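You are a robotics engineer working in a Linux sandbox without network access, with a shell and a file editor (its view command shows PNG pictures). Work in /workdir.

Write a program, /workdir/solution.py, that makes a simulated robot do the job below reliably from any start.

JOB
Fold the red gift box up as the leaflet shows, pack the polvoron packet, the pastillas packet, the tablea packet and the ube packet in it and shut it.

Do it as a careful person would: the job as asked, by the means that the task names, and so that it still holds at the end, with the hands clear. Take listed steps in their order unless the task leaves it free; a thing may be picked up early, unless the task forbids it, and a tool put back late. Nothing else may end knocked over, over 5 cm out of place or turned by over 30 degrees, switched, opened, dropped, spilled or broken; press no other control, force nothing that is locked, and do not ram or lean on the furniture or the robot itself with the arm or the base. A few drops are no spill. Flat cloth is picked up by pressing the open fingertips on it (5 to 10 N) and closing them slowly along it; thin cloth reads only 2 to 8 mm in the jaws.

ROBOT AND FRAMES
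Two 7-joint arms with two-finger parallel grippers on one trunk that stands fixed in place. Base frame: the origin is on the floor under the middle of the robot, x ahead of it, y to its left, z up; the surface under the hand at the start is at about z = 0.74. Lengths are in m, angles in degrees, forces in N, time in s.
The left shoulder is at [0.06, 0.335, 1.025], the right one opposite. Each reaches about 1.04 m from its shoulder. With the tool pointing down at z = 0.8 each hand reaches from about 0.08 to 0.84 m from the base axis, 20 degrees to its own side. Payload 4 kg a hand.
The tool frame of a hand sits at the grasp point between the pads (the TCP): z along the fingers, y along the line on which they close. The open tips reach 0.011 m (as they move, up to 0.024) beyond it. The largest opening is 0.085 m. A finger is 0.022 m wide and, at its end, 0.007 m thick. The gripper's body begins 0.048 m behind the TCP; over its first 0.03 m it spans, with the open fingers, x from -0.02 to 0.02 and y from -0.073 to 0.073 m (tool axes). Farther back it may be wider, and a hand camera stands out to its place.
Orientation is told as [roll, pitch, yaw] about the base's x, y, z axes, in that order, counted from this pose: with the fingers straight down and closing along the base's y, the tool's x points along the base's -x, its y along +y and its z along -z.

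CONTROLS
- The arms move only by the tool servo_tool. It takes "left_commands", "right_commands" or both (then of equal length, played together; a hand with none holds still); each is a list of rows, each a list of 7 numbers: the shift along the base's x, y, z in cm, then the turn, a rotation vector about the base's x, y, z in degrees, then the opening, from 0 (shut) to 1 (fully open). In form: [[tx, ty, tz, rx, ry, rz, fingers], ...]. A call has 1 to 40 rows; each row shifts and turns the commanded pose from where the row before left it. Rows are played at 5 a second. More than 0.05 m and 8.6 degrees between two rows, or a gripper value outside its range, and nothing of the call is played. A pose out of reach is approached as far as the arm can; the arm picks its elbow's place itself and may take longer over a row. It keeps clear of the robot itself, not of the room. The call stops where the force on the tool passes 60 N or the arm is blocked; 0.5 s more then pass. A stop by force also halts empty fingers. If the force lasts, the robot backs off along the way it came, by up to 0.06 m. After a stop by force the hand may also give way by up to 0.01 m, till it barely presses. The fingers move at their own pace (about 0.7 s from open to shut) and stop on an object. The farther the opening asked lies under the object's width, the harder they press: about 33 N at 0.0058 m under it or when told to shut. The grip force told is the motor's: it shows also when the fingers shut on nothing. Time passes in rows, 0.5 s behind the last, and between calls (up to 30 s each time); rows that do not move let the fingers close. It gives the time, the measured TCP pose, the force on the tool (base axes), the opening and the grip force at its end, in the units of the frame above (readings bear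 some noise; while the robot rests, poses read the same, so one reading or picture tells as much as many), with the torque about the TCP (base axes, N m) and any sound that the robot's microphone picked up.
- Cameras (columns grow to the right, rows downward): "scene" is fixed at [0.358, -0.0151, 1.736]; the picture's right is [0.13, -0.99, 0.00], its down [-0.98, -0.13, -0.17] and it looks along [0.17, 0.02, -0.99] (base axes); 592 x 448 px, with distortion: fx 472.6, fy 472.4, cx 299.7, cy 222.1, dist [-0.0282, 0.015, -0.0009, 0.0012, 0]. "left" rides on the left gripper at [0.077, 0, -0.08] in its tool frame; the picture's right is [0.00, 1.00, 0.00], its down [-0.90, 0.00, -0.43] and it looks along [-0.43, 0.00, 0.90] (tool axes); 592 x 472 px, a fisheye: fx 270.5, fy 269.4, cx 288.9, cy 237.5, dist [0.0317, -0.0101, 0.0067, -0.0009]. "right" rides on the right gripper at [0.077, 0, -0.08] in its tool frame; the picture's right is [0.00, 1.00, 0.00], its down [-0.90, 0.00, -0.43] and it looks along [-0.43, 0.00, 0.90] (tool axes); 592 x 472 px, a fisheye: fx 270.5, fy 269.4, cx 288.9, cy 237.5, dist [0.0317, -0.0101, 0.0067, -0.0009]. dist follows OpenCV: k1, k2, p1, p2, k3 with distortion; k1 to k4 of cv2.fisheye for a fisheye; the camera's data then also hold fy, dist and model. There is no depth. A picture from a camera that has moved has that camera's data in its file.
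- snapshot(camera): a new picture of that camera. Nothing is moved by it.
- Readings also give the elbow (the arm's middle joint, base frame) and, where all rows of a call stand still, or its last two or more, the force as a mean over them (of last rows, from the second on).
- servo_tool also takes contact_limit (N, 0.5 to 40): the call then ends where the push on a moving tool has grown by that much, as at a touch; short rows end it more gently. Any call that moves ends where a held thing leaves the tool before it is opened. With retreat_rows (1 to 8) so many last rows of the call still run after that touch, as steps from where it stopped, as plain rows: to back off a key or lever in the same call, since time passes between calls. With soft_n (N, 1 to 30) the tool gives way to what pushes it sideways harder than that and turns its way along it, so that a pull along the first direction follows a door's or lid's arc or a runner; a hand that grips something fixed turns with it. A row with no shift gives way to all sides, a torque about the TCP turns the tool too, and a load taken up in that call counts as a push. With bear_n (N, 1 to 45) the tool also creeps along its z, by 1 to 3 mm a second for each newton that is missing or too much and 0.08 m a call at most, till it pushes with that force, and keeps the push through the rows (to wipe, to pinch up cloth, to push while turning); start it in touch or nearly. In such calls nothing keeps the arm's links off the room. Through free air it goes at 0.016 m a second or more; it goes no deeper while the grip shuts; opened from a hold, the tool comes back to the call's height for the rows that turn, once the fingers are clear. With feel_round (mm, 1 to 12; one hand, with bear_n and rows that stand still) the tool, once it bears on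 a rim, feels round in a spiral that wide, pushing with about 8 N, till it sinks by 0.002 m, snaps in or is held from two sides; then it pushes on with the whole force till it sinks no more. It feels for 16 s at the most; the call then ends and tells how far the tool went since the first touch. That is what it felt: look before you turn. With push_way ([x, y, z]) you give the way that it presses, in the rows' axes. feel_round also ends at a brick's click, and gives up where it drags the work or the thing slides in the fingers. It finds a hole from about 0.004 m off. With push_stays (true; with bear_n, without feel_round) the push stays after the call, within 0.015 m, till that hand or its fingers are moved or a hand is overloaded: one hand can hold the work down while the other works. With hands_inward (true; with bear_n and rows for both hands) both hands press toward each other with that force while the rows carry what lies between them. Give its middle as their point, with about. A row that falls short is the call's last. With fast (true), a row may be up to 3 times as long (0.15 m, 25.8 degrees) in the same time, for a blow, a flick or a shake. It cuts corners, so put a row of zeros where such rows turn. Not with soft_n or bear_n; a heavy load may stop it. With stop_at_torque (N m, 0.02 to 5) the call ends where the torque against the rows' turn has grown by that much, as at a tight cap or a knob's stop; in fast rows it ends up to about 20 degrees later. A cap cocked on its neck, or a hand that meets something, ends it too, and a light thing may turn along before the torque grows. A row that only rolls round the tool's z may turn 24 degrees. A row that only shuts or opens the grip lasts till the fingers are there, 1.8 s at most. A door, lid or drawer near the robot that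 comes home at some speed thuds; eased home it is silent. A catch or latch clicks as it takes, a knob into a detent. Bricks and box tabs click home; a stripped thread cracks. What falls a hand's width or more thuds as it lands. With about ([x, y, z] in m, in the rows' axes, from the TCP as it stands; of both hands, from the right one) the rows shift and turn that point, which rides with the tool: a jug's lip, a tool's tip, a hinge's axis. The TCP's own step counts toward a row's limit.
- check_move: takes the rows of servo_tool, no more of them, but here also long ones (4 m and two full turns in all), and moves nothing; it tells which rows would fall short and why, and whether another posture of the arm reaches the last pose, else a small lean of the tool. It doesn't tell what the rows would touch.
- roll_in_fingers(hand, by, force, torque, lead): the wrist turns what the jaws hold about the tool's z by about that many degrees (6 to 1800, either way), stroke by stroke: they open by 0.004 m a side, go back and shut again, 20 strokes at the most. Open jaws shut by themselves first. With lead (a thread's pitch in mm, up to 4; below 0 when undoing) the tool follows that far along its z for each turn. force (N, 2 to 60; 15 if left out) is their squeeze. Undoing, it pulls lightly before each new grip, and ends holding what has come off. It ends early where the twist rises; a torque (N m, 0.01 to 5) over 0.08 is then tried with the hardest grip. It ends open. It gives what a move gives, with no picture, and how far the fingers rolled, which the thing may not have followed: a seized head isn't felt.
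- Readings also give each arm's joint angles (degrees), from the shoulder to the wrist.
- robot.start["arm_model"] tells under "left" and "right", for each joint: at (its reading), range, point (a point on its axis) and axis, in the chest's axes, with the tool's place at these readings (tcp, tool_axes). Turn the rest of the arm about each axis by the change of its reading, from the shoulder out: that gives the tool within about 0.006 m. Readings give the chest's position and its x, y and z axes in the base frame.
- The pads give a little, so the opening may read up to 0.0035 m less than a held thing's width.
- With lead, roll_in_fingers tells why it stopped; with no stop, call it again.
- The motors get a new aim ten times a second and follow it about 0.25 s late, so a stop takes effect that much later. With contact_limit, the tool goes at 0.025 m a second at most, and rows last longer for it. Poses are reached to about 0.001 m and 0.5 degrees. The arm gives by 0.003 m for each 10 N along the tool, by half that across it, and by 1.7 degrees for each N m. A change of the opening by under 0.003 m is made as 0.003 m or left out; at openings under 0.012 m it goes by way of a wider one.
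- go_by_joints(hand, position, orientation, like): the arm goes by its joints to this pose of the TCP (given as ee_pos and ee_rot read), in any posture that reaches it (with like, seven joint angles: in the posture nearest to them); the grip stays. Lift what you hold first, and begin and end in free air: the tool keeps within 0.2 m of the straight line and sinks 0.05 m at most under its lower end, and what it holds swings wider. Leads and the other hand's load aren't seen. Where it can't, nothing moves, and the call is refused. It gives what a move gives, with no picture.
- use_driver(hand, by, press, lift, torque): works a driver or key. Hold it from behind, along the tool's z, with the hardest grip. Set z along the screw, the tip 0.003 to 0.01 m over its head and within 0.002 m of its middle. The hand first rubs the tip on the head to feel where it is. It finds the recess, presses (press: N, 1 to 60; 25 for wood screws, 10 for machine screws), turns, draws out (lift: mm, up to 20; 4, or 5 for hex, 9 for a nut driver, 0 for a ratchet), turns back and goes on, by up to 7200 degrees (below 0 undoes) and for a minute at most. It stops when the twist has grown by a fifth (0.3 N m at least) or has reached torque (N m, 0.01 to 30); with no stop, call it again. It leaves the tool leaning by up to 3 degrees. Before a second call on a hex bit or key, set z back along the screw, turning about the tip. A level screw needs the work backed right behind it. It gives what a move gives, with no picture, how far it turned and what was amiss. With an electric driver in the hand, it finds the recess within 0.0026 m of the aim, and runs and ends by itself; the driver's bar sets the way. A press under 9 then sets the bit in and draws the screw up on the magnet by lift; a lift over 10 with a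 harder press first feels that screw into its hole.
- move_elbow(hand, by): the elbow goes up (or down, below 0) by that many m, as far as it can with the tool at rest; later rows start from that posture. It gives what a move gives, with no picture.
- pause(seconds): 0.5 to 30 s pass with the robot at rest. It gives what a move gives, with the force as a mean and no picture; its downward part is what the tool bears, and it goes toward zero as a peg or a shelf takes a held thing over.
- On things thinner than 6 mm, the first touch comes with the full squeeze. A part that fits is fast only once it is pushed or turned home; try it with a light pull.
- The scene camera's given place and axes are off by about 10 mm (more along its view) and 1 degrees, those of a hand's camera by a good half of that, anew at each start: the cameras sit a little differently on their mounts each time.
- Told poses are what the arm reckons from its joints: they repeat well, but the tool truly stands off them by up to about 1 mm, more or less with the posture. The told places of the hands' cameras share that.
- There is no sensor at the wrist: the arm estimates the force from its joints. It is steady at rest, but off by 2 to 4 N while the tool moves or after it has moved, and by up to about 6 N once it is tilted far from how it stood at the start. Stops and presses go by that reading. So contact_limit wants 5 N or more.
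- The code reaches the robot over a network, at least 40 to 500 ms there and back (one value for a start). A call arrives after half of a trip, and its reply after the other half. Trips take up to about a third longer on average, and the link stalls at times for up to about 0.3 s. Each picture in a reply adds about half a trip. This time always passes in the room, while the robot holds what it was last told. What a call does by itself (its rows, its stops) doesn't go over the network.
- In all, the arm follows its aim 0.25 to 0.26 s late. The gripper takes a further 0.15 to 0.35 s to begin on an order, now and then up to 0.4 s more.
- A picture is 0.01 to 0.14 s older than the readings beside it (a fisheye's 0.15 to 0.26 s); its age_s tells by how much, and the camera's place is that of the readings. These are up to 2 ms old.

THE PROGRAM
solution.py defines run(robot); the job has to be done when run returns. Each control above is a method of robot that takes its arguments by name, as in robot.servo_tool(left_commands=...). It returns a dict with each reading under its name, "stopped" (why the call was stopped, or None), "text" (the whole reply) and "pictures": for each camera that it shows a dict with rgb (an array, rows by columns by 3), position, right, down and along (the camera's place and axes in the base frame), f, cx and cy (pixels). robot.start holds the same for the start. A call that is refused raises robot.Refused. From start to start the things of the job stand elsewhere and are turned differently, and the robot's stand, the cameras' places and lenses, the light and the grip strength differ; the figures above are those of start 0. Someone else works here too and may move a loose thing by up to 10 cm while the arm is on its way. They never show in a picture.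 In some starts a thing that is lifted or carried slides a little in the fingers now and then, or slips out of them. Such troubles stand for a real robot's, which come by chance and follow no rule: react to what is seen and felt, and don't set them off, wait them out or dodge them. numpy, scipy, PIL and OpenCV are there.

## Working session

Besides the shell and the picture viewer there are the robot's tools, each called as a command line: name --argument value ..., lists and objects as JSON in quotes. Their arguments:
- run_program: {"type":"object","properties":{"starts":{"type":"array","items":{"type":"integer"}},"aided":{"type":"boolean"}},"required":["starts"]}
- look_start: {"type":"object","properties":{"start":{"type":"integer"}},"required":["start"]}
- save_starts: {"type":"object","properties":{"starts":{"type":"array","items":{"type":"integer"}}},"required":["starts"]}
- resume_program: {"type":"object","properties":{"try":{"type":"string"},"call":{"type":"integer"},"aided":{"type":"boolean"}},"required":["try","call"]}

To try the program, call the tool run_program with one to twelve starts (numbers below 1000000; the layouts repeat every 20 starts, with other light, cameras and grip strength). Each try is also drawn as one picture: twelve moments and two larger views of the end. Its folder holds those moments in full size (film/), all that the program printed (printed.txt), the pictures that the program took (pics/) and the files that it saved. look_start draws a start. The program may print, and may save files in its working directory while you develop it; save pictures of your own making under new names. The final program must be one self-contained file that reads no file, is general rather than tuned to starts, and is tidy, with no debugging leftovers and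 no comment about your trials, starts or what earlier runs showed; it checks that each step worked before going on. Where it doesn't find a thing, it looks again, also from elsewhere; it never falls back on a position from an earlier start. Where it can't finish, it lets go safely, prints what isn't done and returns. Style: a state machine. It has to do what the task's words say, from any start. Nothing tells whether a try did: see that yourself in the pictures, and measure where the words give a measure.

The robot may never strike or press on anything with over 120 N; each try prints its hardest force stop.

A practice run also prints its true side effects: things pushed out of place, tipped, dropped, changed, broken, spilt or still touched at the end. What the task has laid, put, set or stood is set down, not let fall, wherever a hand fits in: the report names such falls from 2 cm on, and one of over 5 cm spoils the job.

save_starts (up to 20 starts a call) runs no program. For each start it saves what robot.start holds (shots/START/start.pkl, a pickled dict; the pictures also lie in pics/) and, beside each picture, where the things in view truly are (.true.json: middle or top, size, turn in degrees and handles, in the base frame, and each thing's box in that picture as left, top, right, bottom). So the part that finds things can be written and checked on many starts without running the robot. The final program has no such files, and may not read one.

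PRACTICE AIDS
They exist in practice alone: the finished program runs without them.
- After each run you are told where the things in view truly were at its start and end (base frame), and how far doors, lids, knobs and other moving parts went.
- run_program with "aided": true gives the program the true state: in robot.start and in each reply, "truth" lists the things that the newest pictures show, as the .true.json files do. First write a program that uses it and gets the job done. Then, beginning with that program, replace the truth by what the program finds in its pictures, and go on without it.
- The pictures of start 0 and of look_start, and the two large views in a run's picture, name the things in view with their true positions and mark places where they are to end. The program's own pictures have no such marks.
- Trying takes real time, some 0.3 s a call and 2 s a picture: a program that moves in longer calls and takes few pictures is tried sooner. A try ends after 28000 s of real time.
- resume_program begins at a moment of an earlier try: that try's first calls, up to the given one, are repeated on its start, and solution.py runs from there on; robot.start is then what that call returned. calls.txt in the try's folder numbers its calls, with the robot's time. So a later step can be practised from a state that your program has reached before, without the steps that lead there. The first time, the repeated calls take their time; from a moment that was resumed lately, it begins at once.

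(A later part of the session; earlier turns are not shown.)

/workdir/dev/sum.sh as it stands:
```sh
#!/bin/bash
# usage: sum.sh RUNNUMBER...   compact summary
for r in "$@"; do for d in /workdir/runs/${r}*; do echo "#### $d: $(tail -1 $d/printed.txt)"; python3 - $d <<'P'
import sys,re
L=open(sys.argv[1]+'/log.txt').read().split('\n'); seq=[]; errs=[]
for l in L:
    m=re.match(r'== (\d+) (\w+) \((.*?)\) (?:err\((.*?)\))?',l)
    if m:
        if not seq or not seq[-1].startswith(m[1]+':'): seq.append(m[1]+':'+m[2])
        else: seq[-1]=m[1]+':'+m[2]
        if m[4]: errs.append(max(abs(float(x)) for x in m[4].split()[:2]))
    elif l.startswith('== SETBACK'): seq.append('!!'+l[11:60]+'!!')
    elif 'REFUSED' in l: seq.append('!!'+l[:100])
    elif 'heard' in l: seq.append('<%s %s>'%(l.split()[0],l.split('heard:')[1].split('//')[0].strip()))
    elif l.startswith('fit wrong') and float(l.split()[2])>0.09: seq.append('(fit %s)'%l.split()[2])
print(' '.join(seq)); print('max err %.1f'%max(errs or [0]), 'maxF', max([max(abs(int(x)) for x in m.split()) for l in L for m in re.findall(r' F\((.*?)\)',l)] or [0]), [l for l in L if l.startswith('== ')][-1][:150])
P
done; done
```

run_program --starts '[15,16,17,18,19,4]' --aided true

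```text
start 15: the program ran to its end; ended at 756 s after 357 calls; force stops 0; side effects: none; picture: runs/064_start15/film.png
truly, at the start (base frame, m): red gift box middle [0.446, -0.003, 0.741], turned -51.0 degrees; polvoron packet middle [0.454, 0.28, 0.751], turned -105.0 degrees; red gift box inside top [0.449, -0.001, 0.743], turned -51.0 degrees; pastillas packet middle [0.594, 0.297, 0.75], turned -82.0 degrees; tablea packet middle [0.47, -0.318, 0.752], turned -94.0 degrees; ube packet middle [0.572, -0.293, 0.749], turned -99.0 degrees; red gift box left lid wing middle [0.521, 0.191, 0.741], turned to 0.0 degrees (shut 90.0, open 0.0); red gift box left back ear middle [0.443, 0.143, 0.741], turned to 0.0 degrees (shut 90.0, open 0.0); red gift box lid middle [0.586, 0.109, 0.741], turned to -0.0 degrees (shut 90.0, open 0.0); red gift box back wall middle [0.517, 0.053, 0.741], turned to -0.0 degrees (shut 90.0, open 0.0); red gift box tuck flap middle [0.652, 0.162, 0.741], turned to -0.0 degrees (shut 90.0, open 0.0); red gift box left outer wall middle [0.368, 0.094, 0.741], turned to -0.0 degrees (shut 90.0, open 0.0); red gift box left wall top middle [0.346, 0.121, 0.741], turned to 0.0 degrees (shut 90.0, open 0.0); red gift box right front ear middle [0.449, -0.15, 0.741], turned to -0.0 degrees (shut 90.0, open 0.0); red gift box left inner wall middle [0.324, 0.148, 0.741], turned to 0.0 degrees (shut 90.0, open 0.0); red gift box right inner wall middle [0.568, -0.155, 0.741], turned to 0.0 degrees (shut 90.0, open 0.0)
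truly, at the end (base frame, m): red gift box left wall top middle [0.476, 0.087, 0.805], turned to 87.1 degrees (shut 90.0, open 0.0); red gift box right wall top middle [0.477, -0.093, 0.805], turned to 84.0 degrees (shut 90.0, open 0.0); red gift box left outer wall middle [0.476, 0.09, 0.773], turned to 89.6 degrees (shut 90.0, open 0.0); red gift box right outer wall middle [0.477, -0.097, 0.773], turned to 89.6 degrees (shut 90.0, open 0.0); red gift box left lid wing middle [0.477, 0.077, 0.779], turned to 93.4 degrees (shut 90.0, open 0.0); red gift box left inner wall middle [0.476, 0.083, 0.774], turned to 92.2 degrees (shut 90.0, open 0.0); red gift box right lid wing middle [0.478, -0.085, 0.779], turned to 91.3 degrees (shut 90.0, open 0.0); red gift box right inner wall middle [0.477, -0.09, 0.774], turned to 95.3 degrees (shut 90.0, open 0.0); red gift box lid middle [0.477, -0.003, 0.802], turned to 91.5 degrees (shut 90.0, open 0.0); red gift box back wall middle [0.535, -0.003, 0.773], turned to 90.6 degrees (shut 90.0, open 0.0); red gift box front wall middle [0.417, -0.004, 0.773], turned to 89.8 degrees (shut 90.0, open 0.0)
truly, parts that move: red gift box left lid wing turns from 90 (shut) to 0 (open) degrees: 0 at the start, -1.2 to 171.8 on the way, 93.4 at the end; red gift box left back ear turns from 90 (shut) to 0 (open) degrees: 0 at the start, -13 to 161.7 on the way, 89.5 at the end; red gift box lid turns from 90 (shut) to 0 (open) degrees: -0 at the start, -43.1 to 91.5 on the way, 91.5 at the end; red gift box back wall turns from 90 (shut) to 0 (open) degrees: -0 at the start, -0.6 to 148.3 on the way, 90.6 at the end; red gift box tuck flap turns from 90 (shut) to 0 (open) degrees: -0 at the start, -1.1 to 115 on the way, 88.1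 at the end; red gift box left outer wall turns from 90 (shut) to 0 (open) degrees: -0 at the start, -0 to 90.4 on the way, 89.6 at the end; red gift box left wall top turns from 90 (shut) to 0 (open) degrees: 0 at the start, 0 to 97.9 on the way, 87.1 at the end; red gift box right front ear turns from 90 (shut) to 0 (open) degrees: -0 at the start, -0 to 163.6 on the way, 89.5 at the end
pack: the packet is not in the fingers
The box is folded, packed and shut.

start 16: the program ran to its end; ended at 359 s after 193 calls; force stops 0; side effects: none; picture: runs/064_start16/film.png
truly, at the start (base frame, m): red gift box middle [0.342, 0.099, 0.741], turned -111.0 degrees; polvoron packet middle [0.375, 0.387, 0.751], turned -98.0 degrees; red gift box inside top [0.346, 0.098, 0.743], turned -111.0 degrees; pastillas packet middle [0.5, 0.387, 0.75], turned -115.0 degrees; tablea packet middle [0.37, -0.21, 0.752], turned -79.0 degrees; ube packet middle [0.496, -0.181, 0.749], turned -76.0 degrees; red gift box right lid wing middle [0.474, -0.063, 0.741], turned to 0.0 degrees (shut 90.0, open 0.0); red gift box right back ear middle [0.385, -0.041, 0.741], turned to 0.0 degrees (shut 90.0, open 0.0); red gift box lid middle [0.51, 0.036, 0.741], turned to -0.0 degrees (shut 90.0, open 0.0); red gift box back wall middle [0.427, 0.067, 0.741], turned to -0.0 degrees (shut 90.0, open 0.0); red gift box tuck flap middle [0.59, 0.006, 0.741], turned to -0.0 degrees (shut 90.0, open 0.0); red gift box right outer wall middle [0.298, -0.018, 0.741], turned to -0.0 degrees (shut 90.0, open 0.0); red gift box left inner wall middle [0.41, 0.281, 0.741], turned to 0.0 degrees (shut 90.0, open 0.0); red gift box right wall top middle [0.286, -0.05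, 0.741], turned to 0.0 degrees (shut 90.0, open 0.0); red gift box right inner wall middle [0.274, -0.083, 0.741], turned to 0.0 degrees (shut 90.0, open 0.0); red gift box left wall top middle [0.398, 0.249, 0.741], turned to 0.0 degrees (shut 90.0, open 0.0)
truly, at the end (base frame, m): red gift box middle [0.457, 0.087, 0.741], turned -90.0 degrees; polvoron packet middle [0.375, 0.387, 0.751], turned -98.0 degrees; red gift box inside top [0.461, 0.088, 0.743], turned -90.0 degrees; pastillas packet middle [0.5, 0.387, 0.75], turned -115.0 degrees; tablea packet middle [0.37, -0.21, 0.752], turned -79.0 degrees; ube packet middle [0.502, -0.181, 0.749], turned -85.0 degrees; red gift box right lid wing middle [0.586, -0.017, 0.839], turned to 0.4 degrees (shut 90.0, open 0.0); red gift box left lid wing middle [0.585, 0.194, 0.839], turned to -1.5 degrees (shut 90.0, open 0.0); red gift box right inner wall middle [0.458, -0.107, 0.743], turned to 1.1 degrees (shut 90.0, open 0.0); red gift box left inner wall middle [0.456, 0.282, 0.742], turned to -0.1 degrees (shut 90.0, open 0.0); red gift box left back ear middle [0.506, 0.182, 0.78], turned to 80.0 degrees (shut 90.0, open 0.0); red gift box left front ear middle [0.405, 0.181, 0.781], turned to 81.8 degrees (shut 90.0, open 0.0); red gift box right wall top middle [0.458, -0.072, 0.742], turned to 1.0 degrees (shut 90.0, open 0.0); red gift box left wall top middle [0.456, 0.247, 0.742], turned to -0.0 degrees (shut 90.0, open 0.0); red gift box right front ear middle [0.384, -0.029, 0.768], turned to 0.1 degrees (shut 90.0, open 0.0); red gift box right back ear middle [0.534, -0.028, 0.766], turned to -8.7 degrees (shut 90.0, open 0.0)
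truly, parts that move: red gift box right lid wing turns from 90 (shut) to 0 (open) degrees: 0 at the start, 0 to 0.4 on the way, 0.4 at the end; red gift box right back ear turns from 90 (shut) to 0 (open) degrees: 0 at the start, -10.9 to 0.3 on the way, -8.7 at the end; red gift box lid turns from 90 (shut) to 0 (open) degrees: -0 at the start, -42.9 to -0 on the way, -17.1 at the end; red gift box back wall turns from 90 (shut) to 0 (open) degrees: -0 at the start, -0.6 to 147.7 on the way, 62.7 at the end; red gift box tuck flap turns from 90 (shut) to 0 (open) degrees: -0 at the start, -0 to -0 on the way, 0 at the end; red gift box right outer wall turns from 90 (shut) to 0 (open) degrees: -0 at the start, -0 to 2.3 on the way, 0.3 at the end; red gift box left inner wall turns from 90 (shut) to 0 (open) degrees: 0 at the start, -0.1 to 0 on the way, -0.1 at the end; red gift box right wall top turns from 90 (shut) to 0 (open) degrees: 0 at the start, 0 to 7 on the way, 1 at the end
ears: a pose was out of reach
ears: a pose was out of reach
ears: a pose was out of reach
ears: a pose was out of reach
Not finished: could not fold the right ears; stopped at the step 'ears'.

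start 17: the program ran to its end; ended at 662 s after 335 calls; force stops 0; side effects: none; picture: runs/064_start17/film.png
truly, at the start (base frame, m): red gift box middle [0.359, 0.045, 0.741], turned -113.0 degrees; polvoron packet middle [0.333, 0.332, 0.751], turned -94.0 degrees; red gift box inside top [0.362, 0.044, 0.743], turned -113.0 degrees; pastillas packet middle [0.478, 0.338, 0.75], turned -81.0 degrees; tablea packet middle [0.352, -0.267, 0.752], turned -83.0 degrees; ube packet middle [0.51, -0.28, 0.749], turned -107.0 degrees; red gift box right lid wing middle [0.483, -0.122, 0.741], turned to 0.0 degrees (shut 90.0, open 0.0); red gift box tuck flap middle [0.602, -0.059, 0.741], turned to -0.0 degrees (shut 90.0, open 0.0); red gift box lid middle [0.524, -0.025, 0.741], turned to -0.0 degrees (shut 90.0, open 0.0); red gift box right back ear middle [0.395, -0.097, 0.741], turned to 0.0 degrees (shut 90.0, open 0.0); red gift box left inner wall middle [0.435, 0.224, 0.741], turned to 0.0 degrees (shut 90.0, open 0.0); red gift box left wall top middle [0.422, 0.192, 0.741], turned to 0.0 degrees (shut 90.0, open 0.0); red gift box back wall middle [0.442, 0.01, 0.741], turned to -0.0 degrees (shut 90.0, open 0.0); red gift box left outer wall middle [0.408, 0.16, 0.741], turned to -0.0 degrees (shut 90.0, open 0.0); red gift box left back ear middle [0.486, 0.117, 0.741], turned to 0.0 degrees (shut 90.0, open 0.0); red gift box left front ear middle [0.322, 0.187, 0.741], turned to -0.0 degrees (shut 90.0, open 0.0)
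truly, at the end (base frame, m): red gift box left wall top middle [0.489, 0.092, 0.805], turned to 88.4 degrees (shut 90.0, open 0.0); red gift box right wall top middle [0.493, -0.088, 0.805], turned to 88.8 degrees (shut 90.0, open 0.0); red gift box left lid wing middle [0.49, 0.084, 0.779], turned to 91.0 degrees (shut 90.0, open 0.0); red gift box left outer wall middle [0.489, 0.096, 0.773], turned to 89.6 degrees (shut 90.0, open 0.0); red gift box right lid wing middle [0.494, -0.08, 0.779], turned to 89.9 degrees (shut 90.0, open 0.0); red gift box right outer wall middle [0.493, -0.091, 0.773], turned to 89.6 degrees (shut 90.0, open 0.0); red gift box left inner wall middle [0.489, 0.088, 0.774], turned to 91.0 degrees (shut 90.0, open 0.0); red gift box right inner wall middle [0.493, -0.084, 0.774], turned to 90.5 degrees (shut 90.0, open 0.0); red gift box lid middle [0.492, 0.002, 0.802], turned to 91.5 degrees (shut 90.0, open 0.0); red gift box front wall middle [0.432, 0.001, 0.773], turned to 89.6 degrees (shut 90.0, open 0.0); red gift box tuck flap middle [0.435, 0.001, 0.772], turned to 88.1 degrees (shut 90.0, open 0.0); red gift box back wall middle [0.55, 0.003, 0.773], turned to 90.8 degrees (shut 90.0, open 0.0)
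truly, parts that move: red gift box right lid wing turns from 90 (shut) to 0 (open) degrees: 0 at the start, -0.5 to 170.6 on the way, 89.9 at the end; red gift box tuck flap turns from 90 (shut) to 0 (open) degrees: -0 at the start, -2.5 to 113.1 on the way, 88.1 at the end; red gift box lid turns from 90 (shut) to 0 (open) degrees: -0 at the start, -43.6 to 91.5 on the way, 91.5 at the end; red gift box right back ear turns from 90 (shut) to 0 (open) degrees: 0 at the start, -13 to 160.4 on the way, 89.5 at the end; red gift box left inner wall turns from 90 (shut) to 0 (open) degrees: 0 at the start, -0.1 to 105.8 on the way, 91 at the end; red gift box left wall top turns from 90 (shut) to 0 (open) degrees: 0 at the start, -0.1 to 98.6 on the way, 88.4 at the end; red gift box back wall turns from 90 (shut) to 0 (open) degrees: -0 at the start, -0.5 to 148.6 on the way, 90.8 at the end; red gift box left outer wall turns from 90 (shut) to 0 (open) degrees: -0 at the start, -0 to 90.4 on the way, 89.6 at the end
Not finished: the box is not to be made out; stopped at the step 'shut'.

start 18: the program ran to its end; ended at 759 s after 355 calls; force stops 0; side effects: none; picture: runs/064_start18/film.png
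truly, at the start (base frame, m): red gift box middle [0.387, -0.064, 0.741], turned -60.0 degrees; polvoron packet middle [0.357, 0.24, 0.751], turned -90.0 degrees; red gift box inside top [0.39, -0.062, 0.743], turned -60.0 degrees; pastillas packet middle [0.481, 0.241, 0.75], turned -119.0 degrees; tablea packet middle [0.347, -0.374, 0.752], turned -112.0 degrees; ube packet middle [0.475, -0.356, 0.749], turned -102.0 degrees; red gift box right inner wall middle [0.483, -0.232, 0.741], turned to 0.0 degrees (shut 90.0, open 0.0); red gift box right wall top middle [0.466, -0.202, 0.741], turned to 0.0 degrees (shut 90.0, open 0.0); red gift box right outer wall middle [0.449, -0.172, 0.741], turned to -0.0 degrees (shut 90.0, open 0.0); red gift box right front ear middle [0.367, -0.209, 0.741], turned to -0.0 degrees (shut 90.0, open 0.0); red gift box right back ear middle [0.522, -0.12, 0.741], turned to 0.0 degrees (shut 90.0, open 0.0); red gift box right lid wing middle [0.595, -0.066, 0.741], turned to 0.0 degrees (shut 90.0, open 0.0); red gift box front wall middle [0.308, -0.108, 0.741], turned to 0.0 degrees (shut 90.0, open 0.0); red gift box back wall middle [0.465, -0.019, 0.741], turned to -0.0 degrees (shut 90.0, open 0.0); red gift box left lid wing middle [0.491, 0.117, 0.741], turned to 0.0 degrees (shut 90.0, open 0.0); red gift box left back ear middle [0.406, 0.082, 0.741], turned to 0.0 degrees (shut 90.0, open 0.0)
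truly, at the end (base frame, m): red gift box left wall top middle [0.471, 0.091, 0.805], turned to 90.4 degrees (shut 90.0, open 0.0); red gift box right wall top middle [0.469, -0.09, 0.805], turned to 85.6 degrees (shut 90.0, open 0.0); red gift box left outer wall middle [0.471, 0.094, 0.773], turned to 89.6 degrees (shut 90.0, open 0.0); red gift box right outer wall middle [0.469, -0.093, 0.773], turned to 89.6 degrees (shut 90.0, open 0.0); red gift box left lid wing middle [0.472, 0.082, 0.779], turned to 91.6 degrees (shut 90.0, open 0.0); red gift box left inner wall middle [0.471, 0.087, 0.773], turned to 88.9 degrees (shut 90.0, open 0.0); red gift box right lid wing middle [0.47, -0.081, 0.779], turned to 91.0 degrees (shut 90.0, open 0.0); red gift box right inner wall middle [0.469, -0.086, 0.774], turned to 93.8 degrees (shut 90.0, open 0.0); red gift box lid middle [0.47, 0.001, 0.802], turned to 91.1 degrees (shut 90.0, open 0.0); red gift box front wall middle [0.411, 0.001, 0.773], turned to 89.2 degrees (shut 90.0, open 0.0); red gift box back wall middle [0.529, 0.0, 0.773], turned to 91.1 degrees (shut 90.0, open 0.0); box leaflet middle [0.809, -0.041, 0.873], turned -90.0 degrees
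truly, parts that move: red gift box right inner wall turns from 90 (shut) to 0 (open) degrees: 0 at the start, -0.1 to 109.7 on the way, 93.8 at the end; red gift box right wall top turns from 90 (shut) to 0 (open) degrees: 0 at the start, -0.1 to 98.9 on the way, 85.6 at the end; red gift box right outer wall turns from 90 (shut) to 0 (open) degrees: -0 at the start, -0 to 90.4 on the way, 89.6 at the end; red gift box right front ear turns from 90 (shut) to 0 (open) degrees: -0 at the start, -0 to 161.6 on the way, 89.5 at the end; red gift box right back ear turns from 90 (shut) to 0 (open) degrees: 0 at the start, -32.6 to 157.3 on the way, 89.5 at the end; red gift box right lid wing turns from 90 (shut) to 0 (open) degrees: 0 at the start, -6 to 172 on the way, 91 at the end; red gift box front wall turns from 90 (shut) to 0 (open) degrees: 0 at the start, 0 to 128.8 on the way, 89.2 at the end; red gift box back wall turns from 90 (shut) to 0 (open) degrees: -0 at the start, -0.6 to 148.7 on the way, 91.1 at the end
pack: the packet is not in the fingers
The box is folded, packed and shut.

start 19: the program ran to its end; ended at 703 s after 334 calls; force stops 0; side effects: none; picture: runs/064_start19/film.png
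truly, at the start (base frame, m): red gift box middle [0.44, -0.142, 0.741], turned -85.0 degrees; polvoron packet middle [0.464, 0.196, 0.751], turned -79.0 degrees; red gift box inside top [0.444, -0.142, 0.743], turned -85.0 degrees; pastillas packet middle [0.606, 0.179, 0.75], turned -76.0 degrees; tablea packet middle [0.473, -0.427, 0.752], turned -80.0 degrees; ube packet middle [0.608, -0.421, 0.749], turned -76.0 degrees; red gift box left inner wall middle [0.423, 0.051, 0.741], turned to 0.0 degrees (shut 90.0, open 0.0); red gift box left wall top middle [0.426, 0.017, 0.741], turned to 0.0 degrees (shut 90.0, open 0.0); red gift box left outer wall middle [0.429, -0.018, 0.741], turned to -0.0 degrees (shut 90.0, open 0.0); red gift box left back ear middle [0.519, -0.019, 0.741], turned to 0.0 degrees (shut 90.0, open 0.0); red gift box left front ear middle [0.341, -0.034, 0.741], turned to -0.0 degrees (shut 90.0, open 0.0); red gift box left lid wing middle [0.611, -0.022, 0.741], turned to 0.0 degrees (shut 90.0, open 0.0); red gift box back wall middle [0.531, -0.134, 0.741], turned to -0.0 degrees (shut 90.0, open 0.0); red gift box right inner wall middle [0.457, -0.336, 0.741], turned to 0.0 degrees (shut 90.0, open 0.0); red gift box right wall top middle [0.454, -0.301, 0.741], turned to 0.0 degrees (shut 90.0, open 0.0); red gift box front wall middle [0.35, -0.15, 0.741], turned to 0.0 degrees (shut 90.0, open 0.0)
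truly, at the end (base frame, m): red gift box right wall top middle [0.473, -0.092, 0.805], turned to 87.9 degrees (shut 90.0, open 0.0); red gift box left wall top middle [0.472, 0.088, 0.805], turned to 88.7 degrees (shut 90.0, open 0.0); red gift box right outer wall middle [0.473, -0.096, 0.773], turned to 89.6 degrees (shut 90.0, open 0.0); red gift box left outer wall middle [0.472, 0.092, 0.773], turned to 89.6 degrees (shut 90.0, open 0.0); red gift box right lid wing middle [0.474, -0.084, 0.779], turned to 89.1 degrees (shut 90.0, open 0.0); red gift box left lid wing middle [0.473, 0.08, 0.779], turned to 90.7 degrees (shut 90.0, open 0.0); red gift box right inner wall middle [0.473, -0.088, 0.774], turned to 91.5 degrees (shut 90.0, open 0.0); red gift box left inner wall middle [0.472, 0.084, 0.774], turned to 90.6 degrees (shut 90.0, open 0.0); red gift box lid middle [0.473, -0.002, 0.802], turned to 91.5 degrees (shut 90.0, open 0.0); red gift box back wall middle [0.531, -0.002, 0.773], turned to 90.8 degrees (shut 90.0, open 0.0); red gift box front wall middle [0.413, -0.002, 0.773], turned to 89.6 degrees (shut 90.0, open 0.0); box leaflet middle [0.89, -0.094, 0.873], turned -79.0 degrees
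truly, parts that move: red gift box left inner wall turns from 90 (shut) to 0 (open) degrees: 0 at the start, 0 to 108.3 on the way, 90.6 at the end; red gift box left wall top turns from 90 (shut) to 0 (open) degrees: 0 at the start, 0 to 98.4 on the way, 88.7 at the end; red gift box left outer wall turns from 90 (shut) to 0 (open) degrees: -0 at the start, -0 to 90.4 on the way, 89.6 at the end; red gift box left back ear turns from 90 (shut) to 0 (open) degrees: 0 at the start, -6.4 to 160.2 on the way, 89.5 at the end; red gift box left front ear turns from 90 (shut) to 0 (open) degrees: -0 at the start, -0 to 164.6 on the way, 89.5 at the end; red gift box left lid wing turns from 90 (shut) to 0 (open) degrees: 0 at the start, -1.1 to 170 on the way, 90.7 at the end; red gift box back wall turns from 90 (shut) to 0 (open) degrees: -0 at the start, -0.6 to 144 on the way, 90.8 at the end; red gift box right inner wall turns from 90 (shut) to 0 (open) degrees: 0 at the start, 0 to 108.2 on the way, 91.5 at the end
The box is folded, packed and shut.

start 4: the program ran to its end; ended at 738 s after 365 calls; force stops 0; side effects: none; picture: runs/064_start4/film.png
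truly, at the start (base frame, m): red gift box middle [0.444, -0.114, 0.741], turned -95.0 degrees; polvoron packet middle [0.424, 0.207, 0.751], turned -91.0 degrees; red gift box inside top [0.448, -0.114, 0.743], turned -95.0 degrees; pastillas packet middle [0.575, 0.189, 0.75], turned -76.0 degrees; tablea packet middle [0.426, -0.402, 0.752], turned -113.0 degrees; ube packet middle [0.576, -0.42, 0.749], turned -92.0 degrees; red gift box left inner wall middle [0.46, 0.08, 0.741], turned to 0.0 degrees (shut 90.0, open 0.0); red gift box left back ear middle [0.542, -0.005, 0.741], turned to 0.0 degrees (shut 90.0, open 0.0); red gift box left wall top middle [0.457, 0.045, 0.741], turned to 0.0 degrees (shut 90.0, open 0.0); red gift box left outer wall middle [0.454, 0.011, 0.741], turned to -0.0 degrees (shut 90.0, open 0.0); red gift box left lid wing middle [0.632, -0.023, 0.741], turned to 0.0 degrees (shut 90.0, open 0.0); red gift box left front ear middle [0.364, 0.009, 0.741], turned to -0.0 degrees (shut 90.0, open 0.0); red gift box back wall middle [0.534, -0.121, 0.741], turned to -0.0 degrees (shut 90.0, open 0.0); red gift box right inner wall middle [0.428, -0.307, 0.741], turned to 0.0 degrees (shut 90.0, open 0.0); red gift box lid middle [0.623, -0.128, 0.741], turned to -0.0 degrees (shut 90.0, open 0.0); red gift box right wall top middle [0.431, -0.273, 0.741], turned to 0.0 degrees (shut 90.0, open 0.0)
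truly, at the end (base frame, m): red gift box left wall top middle [0.456, 0.092, 0.805], turned to 88.0 degrees (shut 90.0, open 0.0); red gift box right wall top middle [0.458, -0.089, 0.805], turned to 86.7 degrees (shut 90.0, open 0.0); red gift box left outer wall middle [0.456, 0.095, 0.773], turned to 89.6 degrees (shut 90.0, open 0.0); red gift box right outer wall middle [0.458, -0.092, 0.773], turned to 89.6 degrees (shut 90.0, open 0.0); red gift box left lid wing middle [0.457, 0.083, 0.779], turned to 91.9 degrees (shut 90.0, open 0.0); red gift box left inner wall middle [0.456, 0.088, 0.774], turned to 91.3 degrees (shut 90.0, open 0.0); red gift box right lid wing middle [0.459, -0.08, 0.779], turned to 91.5 degrees (shut 90.0, open 0.0); red gift box right inner wall middle [0.458, -0.085, 0.774], turned to 92.7 degrees (shut 90.0, open 0.0); red gift box lid middle [0.457, 0.001, 0.802], turned to 91.1 degrees (shut 90.0, open 0.0); red gift box back wall middle [0.515, 0.002, 0.773], turned to 91.2 degrees (shut 90.0, open 0.0); red gift box tuck flap middle [0.401, 0.001, 0.772], turned to 88.5 degrees (shut 90.0, open 0.0); red gift box front wall middle [0.398, 0.001, 0.773], turned to 89.2 degrees (shut 90.0, open 0.0)
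truly, parts that move: red gift box left inner wall turns from 90 (shut) to 0 (open) degrees: 0 at the start, 0 to 109.1 on the way, 91.3 at the end; red gift box left back ear turns from 90 (shut) to 0 (open) degrees: 0 at the start, -13.6 to 159.8 on the way, 89.5 at the end; red gift box left wall top turns from 90 (shut) to 0 (open) degrees: 0 at the start, 0 to 99 on the way, 88 at the end; red gift box left outer wall turns from 90 (shut) to 0 (open) degrees: -0 at the start, -0.4 to 90.4 on the way, 89.6 at the end; red gift box left lid wing turns from 90 (shut) to 0 (open) degrees: 0 at the start, -0.9 to 172 on the way, 91.9 at the end; red gift box left front ear turns from 90 (shut) to 0 (open) degrees: -0 at the start, -0 to 163.8 on the way, 89.5 at the end; red gift box back wall turns from 90 (shut) to 0 (open) degrees: -0 at the start, -0.6 to 148.8 on the way, 91.2 at the end; red gift box right inner wall turns from 90 (shut) to 0 (open) degrees: 0 at the start, 0 to 110.1 on the way, 92.7 at the end
pack: the way into the box is blocked
pack: the packet is not in the fingers
The box is folded, packed and shut.
```

```bash
cd /workdir; dev/sum.sh 064; grep -h "left the tool" runs/064_start*/log.txt | grep stow | cut -c1-140; echo; sed -n '/== .* ears/,$p' runs/064_start16/log.txt | grep -v go_to | cut -c1-260 | sed -n '1,50p' | grep -v -E "fold_ear:|take_front|leave_front|hold_front"
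```

```text
#### /workdir/runs/064_start15: The box is folded, packed and shut.
0:survey 19:front 40:back 75:ears 104:ears 125:sides <158 click, click> 168:sides <187 click, click> 195:pack 212:pack 229:pack !!the packet is not in the fingers!! 243:pack 252:pack 266:pack 272:pack 286:flaps 311:flaps 323:shut 357:end
max err 2.5 maxF 50 == 357 end (477 -5 0.8) err(0.2 -2.0 0.8) Lid 91/92 T 89/88 LWg 103/93 RR 90/84 RWg 79/91
#### /workdir/runs/064_start16: Not finished: could not fold the right ears; stopped at the step 'ears'.
0:survey 19:front 51:back 86:ears 115:ears !!a pose was out of reach!! 134:ears !!a pose was out of reach!! 153:ears !!a pose was out of reach!! 172:ears !!a pose was out of reach!! 191:ears 193:end
max err 1.5 maxF 30 == 193 end (457 88 0.1) err(-0.1 1.5 0.1) F 60/60 B 61/63 Lid -15/-17 LFE 85/82 LBE 83/80 LI 5/-0 RBE -7/-9
#### /workdir/runs/064_start17: Not finished: the box is not to be made out; stopped at the step 'shut'.
0:survey 19:front 51:back 86:ears 115:ears 136:sides <165 click, click> 175:sides <194 click, click> 202:pack 219:pack 236:pack 250:pack 264:flaps 281:flaps 293:shut (fit 0.151) (fit 0.174) (fit 0.145) 335:end
max err 1.4 maxF 40 == 335 end (492 1 1.8) err(1.0 -1.2 0.8) Lid -18/92 T 56/88 LWg 98/91 RWg 88/90
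#### /workdir/runs/064_start18: The box is folded, packed and shut.
0:survey 19:front 46:back 81:ears 110:ears 131:sides <163 click, click> 173:sides <193 click, click> 202:pack 219:pack 236:pack 250:pack 256:pack !!the packet is not in the fingers!! 270:pack 284:flaps 309:flaps 321:shut 355:end
max err 2.1 maxF 50 == 355 end (470 -1 -0.6) err(0.3 -2.1 0.4) Lid 91/91 T 89/88 LWg 101/92 RWg 78/91
#### /workdir/runs/064_start19: The box is folded, packed and shut.
0:survey 19:front 41:back 76:ears 105:ears 126:sides <156 click, click> 166:sides <184 click, click> 192:pack 209:pack 229:pack 246:pack 263:flaps 288:flaps 300:shut 334:end
max err 2.8 maxF 30 == 334 end (473 -2 0.9) err(1.4 0.1 0.9) Lid 91/92 T 89/88 LWg 98/91 RWg 89/89
#### /workdir/runs/064_start4: The box is folded, packed and shut.
0:survey 19:front 40:back 75:ears 104:ears 125:sides <158 click, click> 165:sides <183 click, click> 191:pack 208:pack 225:pack !!the way into the box is blocked!! 243:pack 260:pack !!the packet is not in the fingers!! 275:pack 292:flaps 317:flaps 329:shut 365:end
max err 1.8 maxF 46 == 365 end (457 1 1.0) err(0.1 -0.1 -0.0) Lid 91/91 T 89/88 LWg 97/92 RWg 71/92
237 stow:1045  R(144 -9 107) F(-0 1 1) w0 j98,42,57,121 box(-1 -1 -1) tab(176 -7 12 y-4 t0) stopped in row 19 (right hand): the held thing l
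264 stow:1045  R(316 -9 65) F(-1 -0 1) w0 j112,28,38,64 box(-1 -1 0) ube(332 -5 9 y-98 t0) stopped in row 5 (right hand): the held thing lef

== 86 ears (364 48 0.2) err(-0.3 -0.1 -0.8) F 62/61 B 75/73 Lid -19/-18 LBE -4/-4 LI 4/-0 RBE -12/-11
87 check every row is in reach
88 check every row is in reach
92 slide_box:723  R(-32 -82 46) F(2 -2 1) w3 j111,68,35,-36 box(0 0 0) B 69 ube(-269 38 9 y-85 t0) 
fit wrong 0.048
109 fold_ears:800  R(-40 -83 46) F(2 -1 6) w3 j129,-0,-18,35 box(-1 2 -0) F 61 
111 unwind:568  R(60 -97 310) F(-2 -1 -1) w50 j113,15,34,30 box(0 1 0)  
112 unwind:571  R(226 -20 309) F(-0 1 0) w50 j98,-10,60,76 box(0 1 0)  
fit wrong 0.059
== 115 ears (466 89 0.0) err(0.6 0.1 0.0) F 61/61 B 61/62 Lid -16/-17 LFE 82/82 LBE 82/80 LI 7/-0 RBE -8/-9
116 check left hand would fall short: row 4, 5, 6, 37, 38, 39 (row 4: joint 4 at its end (1 is at the shoulder); short b
117 check left hand would fall short: row 4, 5, 6, 37, 38, 39 (row 4: joint 4 at its end (1 is at the shoulder); short b
118 check left hand would fall short: row 4, 5, 6, 37, 38, 39 (row 4: joint 4 at its end (1 is at the shoulder); short b
119 check left hand would fall short: row 4, 5, 6, 37, 38, 39 (row 4: joint 4 at its end (1 is at the shoulder); short b
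120 check every row is in reach
124 slide_box:723  R(-33 -83 46) F(4 -1 1) w3 j112,40,19,-13 box(-1 0 0)  
fit wrong 0.080
== SETBACK a pose was out of reach
130 let_go:1179  R(253 -1 283) F(-2 0 -2) w85 j101,-9,55,83 box(1 0 -0)  
131 let_go:1179  L(-107 -109 247) F(-1 1 -0) w75 j136,3,24,76 box(1 0 -0)  
fit wrong 0.081
== 134 ears (465 89 0.1) err(-0.5 1.2 0.1) F 61/61 B 61/62 Lid -16/-17 LFE 83/82 LBE 82/80 RBE -7/-9
135 check left hand would fall short: row 4, 5, 6, 38, 39, 40 (row 4: joint 4 at its end (1 is at the shoulder); short b
136 check left hand would fall short: row 4, 5, 6, 38, 39, 40 (row 4: joint 4 at its end (1 is at the shoulder); short b
137 check left hand would fall short: row 4, 5, 6, 38, 39, 40 (row 4: joint 4 at its end (1 is at the shoulder); short b
138 check left hand would fall short: row 4, 5, 6, 38, 39, 40 (row 4: joint 4 at its end (1 is at the shoulder); short b
139 check every row is in reach
```

```bash
cd /workdir; cat dev/off.py; grep -h "fit wrong" runs/064_start17/log.txt | tr '\n' ' '; for r in runs/05[56]_start* runs/064*; do echo -n "${r:5} "; grep -h "fit wrong" $r/log.txt | awk '{print $3}' | sort -n | tail -1 | tr '\n' ' '; done
```

```text
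import pickle,glob,sys,time
exec(''.join(open(f).read() for f in sorted(glob.glob('/workdir/src/[1-9]_*.py'))))
np.set_printoptions(suppress=True,precision=2,linewidth=200)
def rundir(r): return sorted(glob.glob('/workdir/runs/%s*'%r))[0]
def pics(r): return {n:(h,{**p,'rgb':cv2.imdecode(p['rgb'],1)},T) for n,h,p,T in pickle.load(open(rundir(r)+'/pics.pkl','rb'))}
def state(r,n):
    S=pickle.load(open(rundir(r)+'/state.pkl','rb')); return pickle.loads(S[n])[0]
def overlay(v,st,shape=box_shape,sil=None):
    sil=sil or v.box
    im=np.ascontiguousarray(v.picture['rgb'][:,:,::-1]).copy()
    for c in cv2.findContours(sil.inside.astype(np.uint8),cv2.RETR_LIST,cv2.CHAIN_APPROX_NONE)[0]: im[c[:,0,1],c[:,0,0]]=(255,255,0)
    f=shape(st); px=v.project(np.vstack(f),st)[sil.outline_points(f,st)]
    for p in np.round(px).astype(int): cv2.circle(im,tuple(p),1,(255,0,0),-1)
    return im
def montage(ims,cols=4,sc=.8):
    ims=[cv2.resize(i,None,fx=sc,fy=sc,interpolation=cv2.INTER_AREA if sc<1 else cv2.INTER_CUBIC) for i in ims]; cols=min(cols,len(ims))
    while len(ims)%cols: ims.append(np.zeros_like(ims[0]))
    cv2.imwrite('/workdir/dev/a.png',np.vstack([np.hstack(ims[i:i+cols]) for i in range(0,len(ims),cols)]))
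fit wrong 0.036 fit wrong 0.015 fit wrong 0.015 fit wrong 0.038 fit wrong 0.052 fit wrong 0.065 fit wrong 0.066 fit wrong 0.044 fit wrong 0.051 fit wrong 0.042 fit wrong 0.046 fit wrong 0.046 fit wrong 0.046 fit wrong 0.089 fit wrong 0.089 fit wrong 0.151 fit wrong 0.174 fit wrong 0.145 055_start1 0.036 055_start4 0.042 055_start6 0.048 055_start7 0.035 055_start8 0.036 055_start9 0.064 056_start10 0.043 056_start11 0.057 056_start12 0.062 056_start13 0.045 056_start14 0.038 064_start15 0.054 064_start16 0.081 064_start17 0.174 064_start18 0.087 064_start19 0.035 064_start4 0.081 
```

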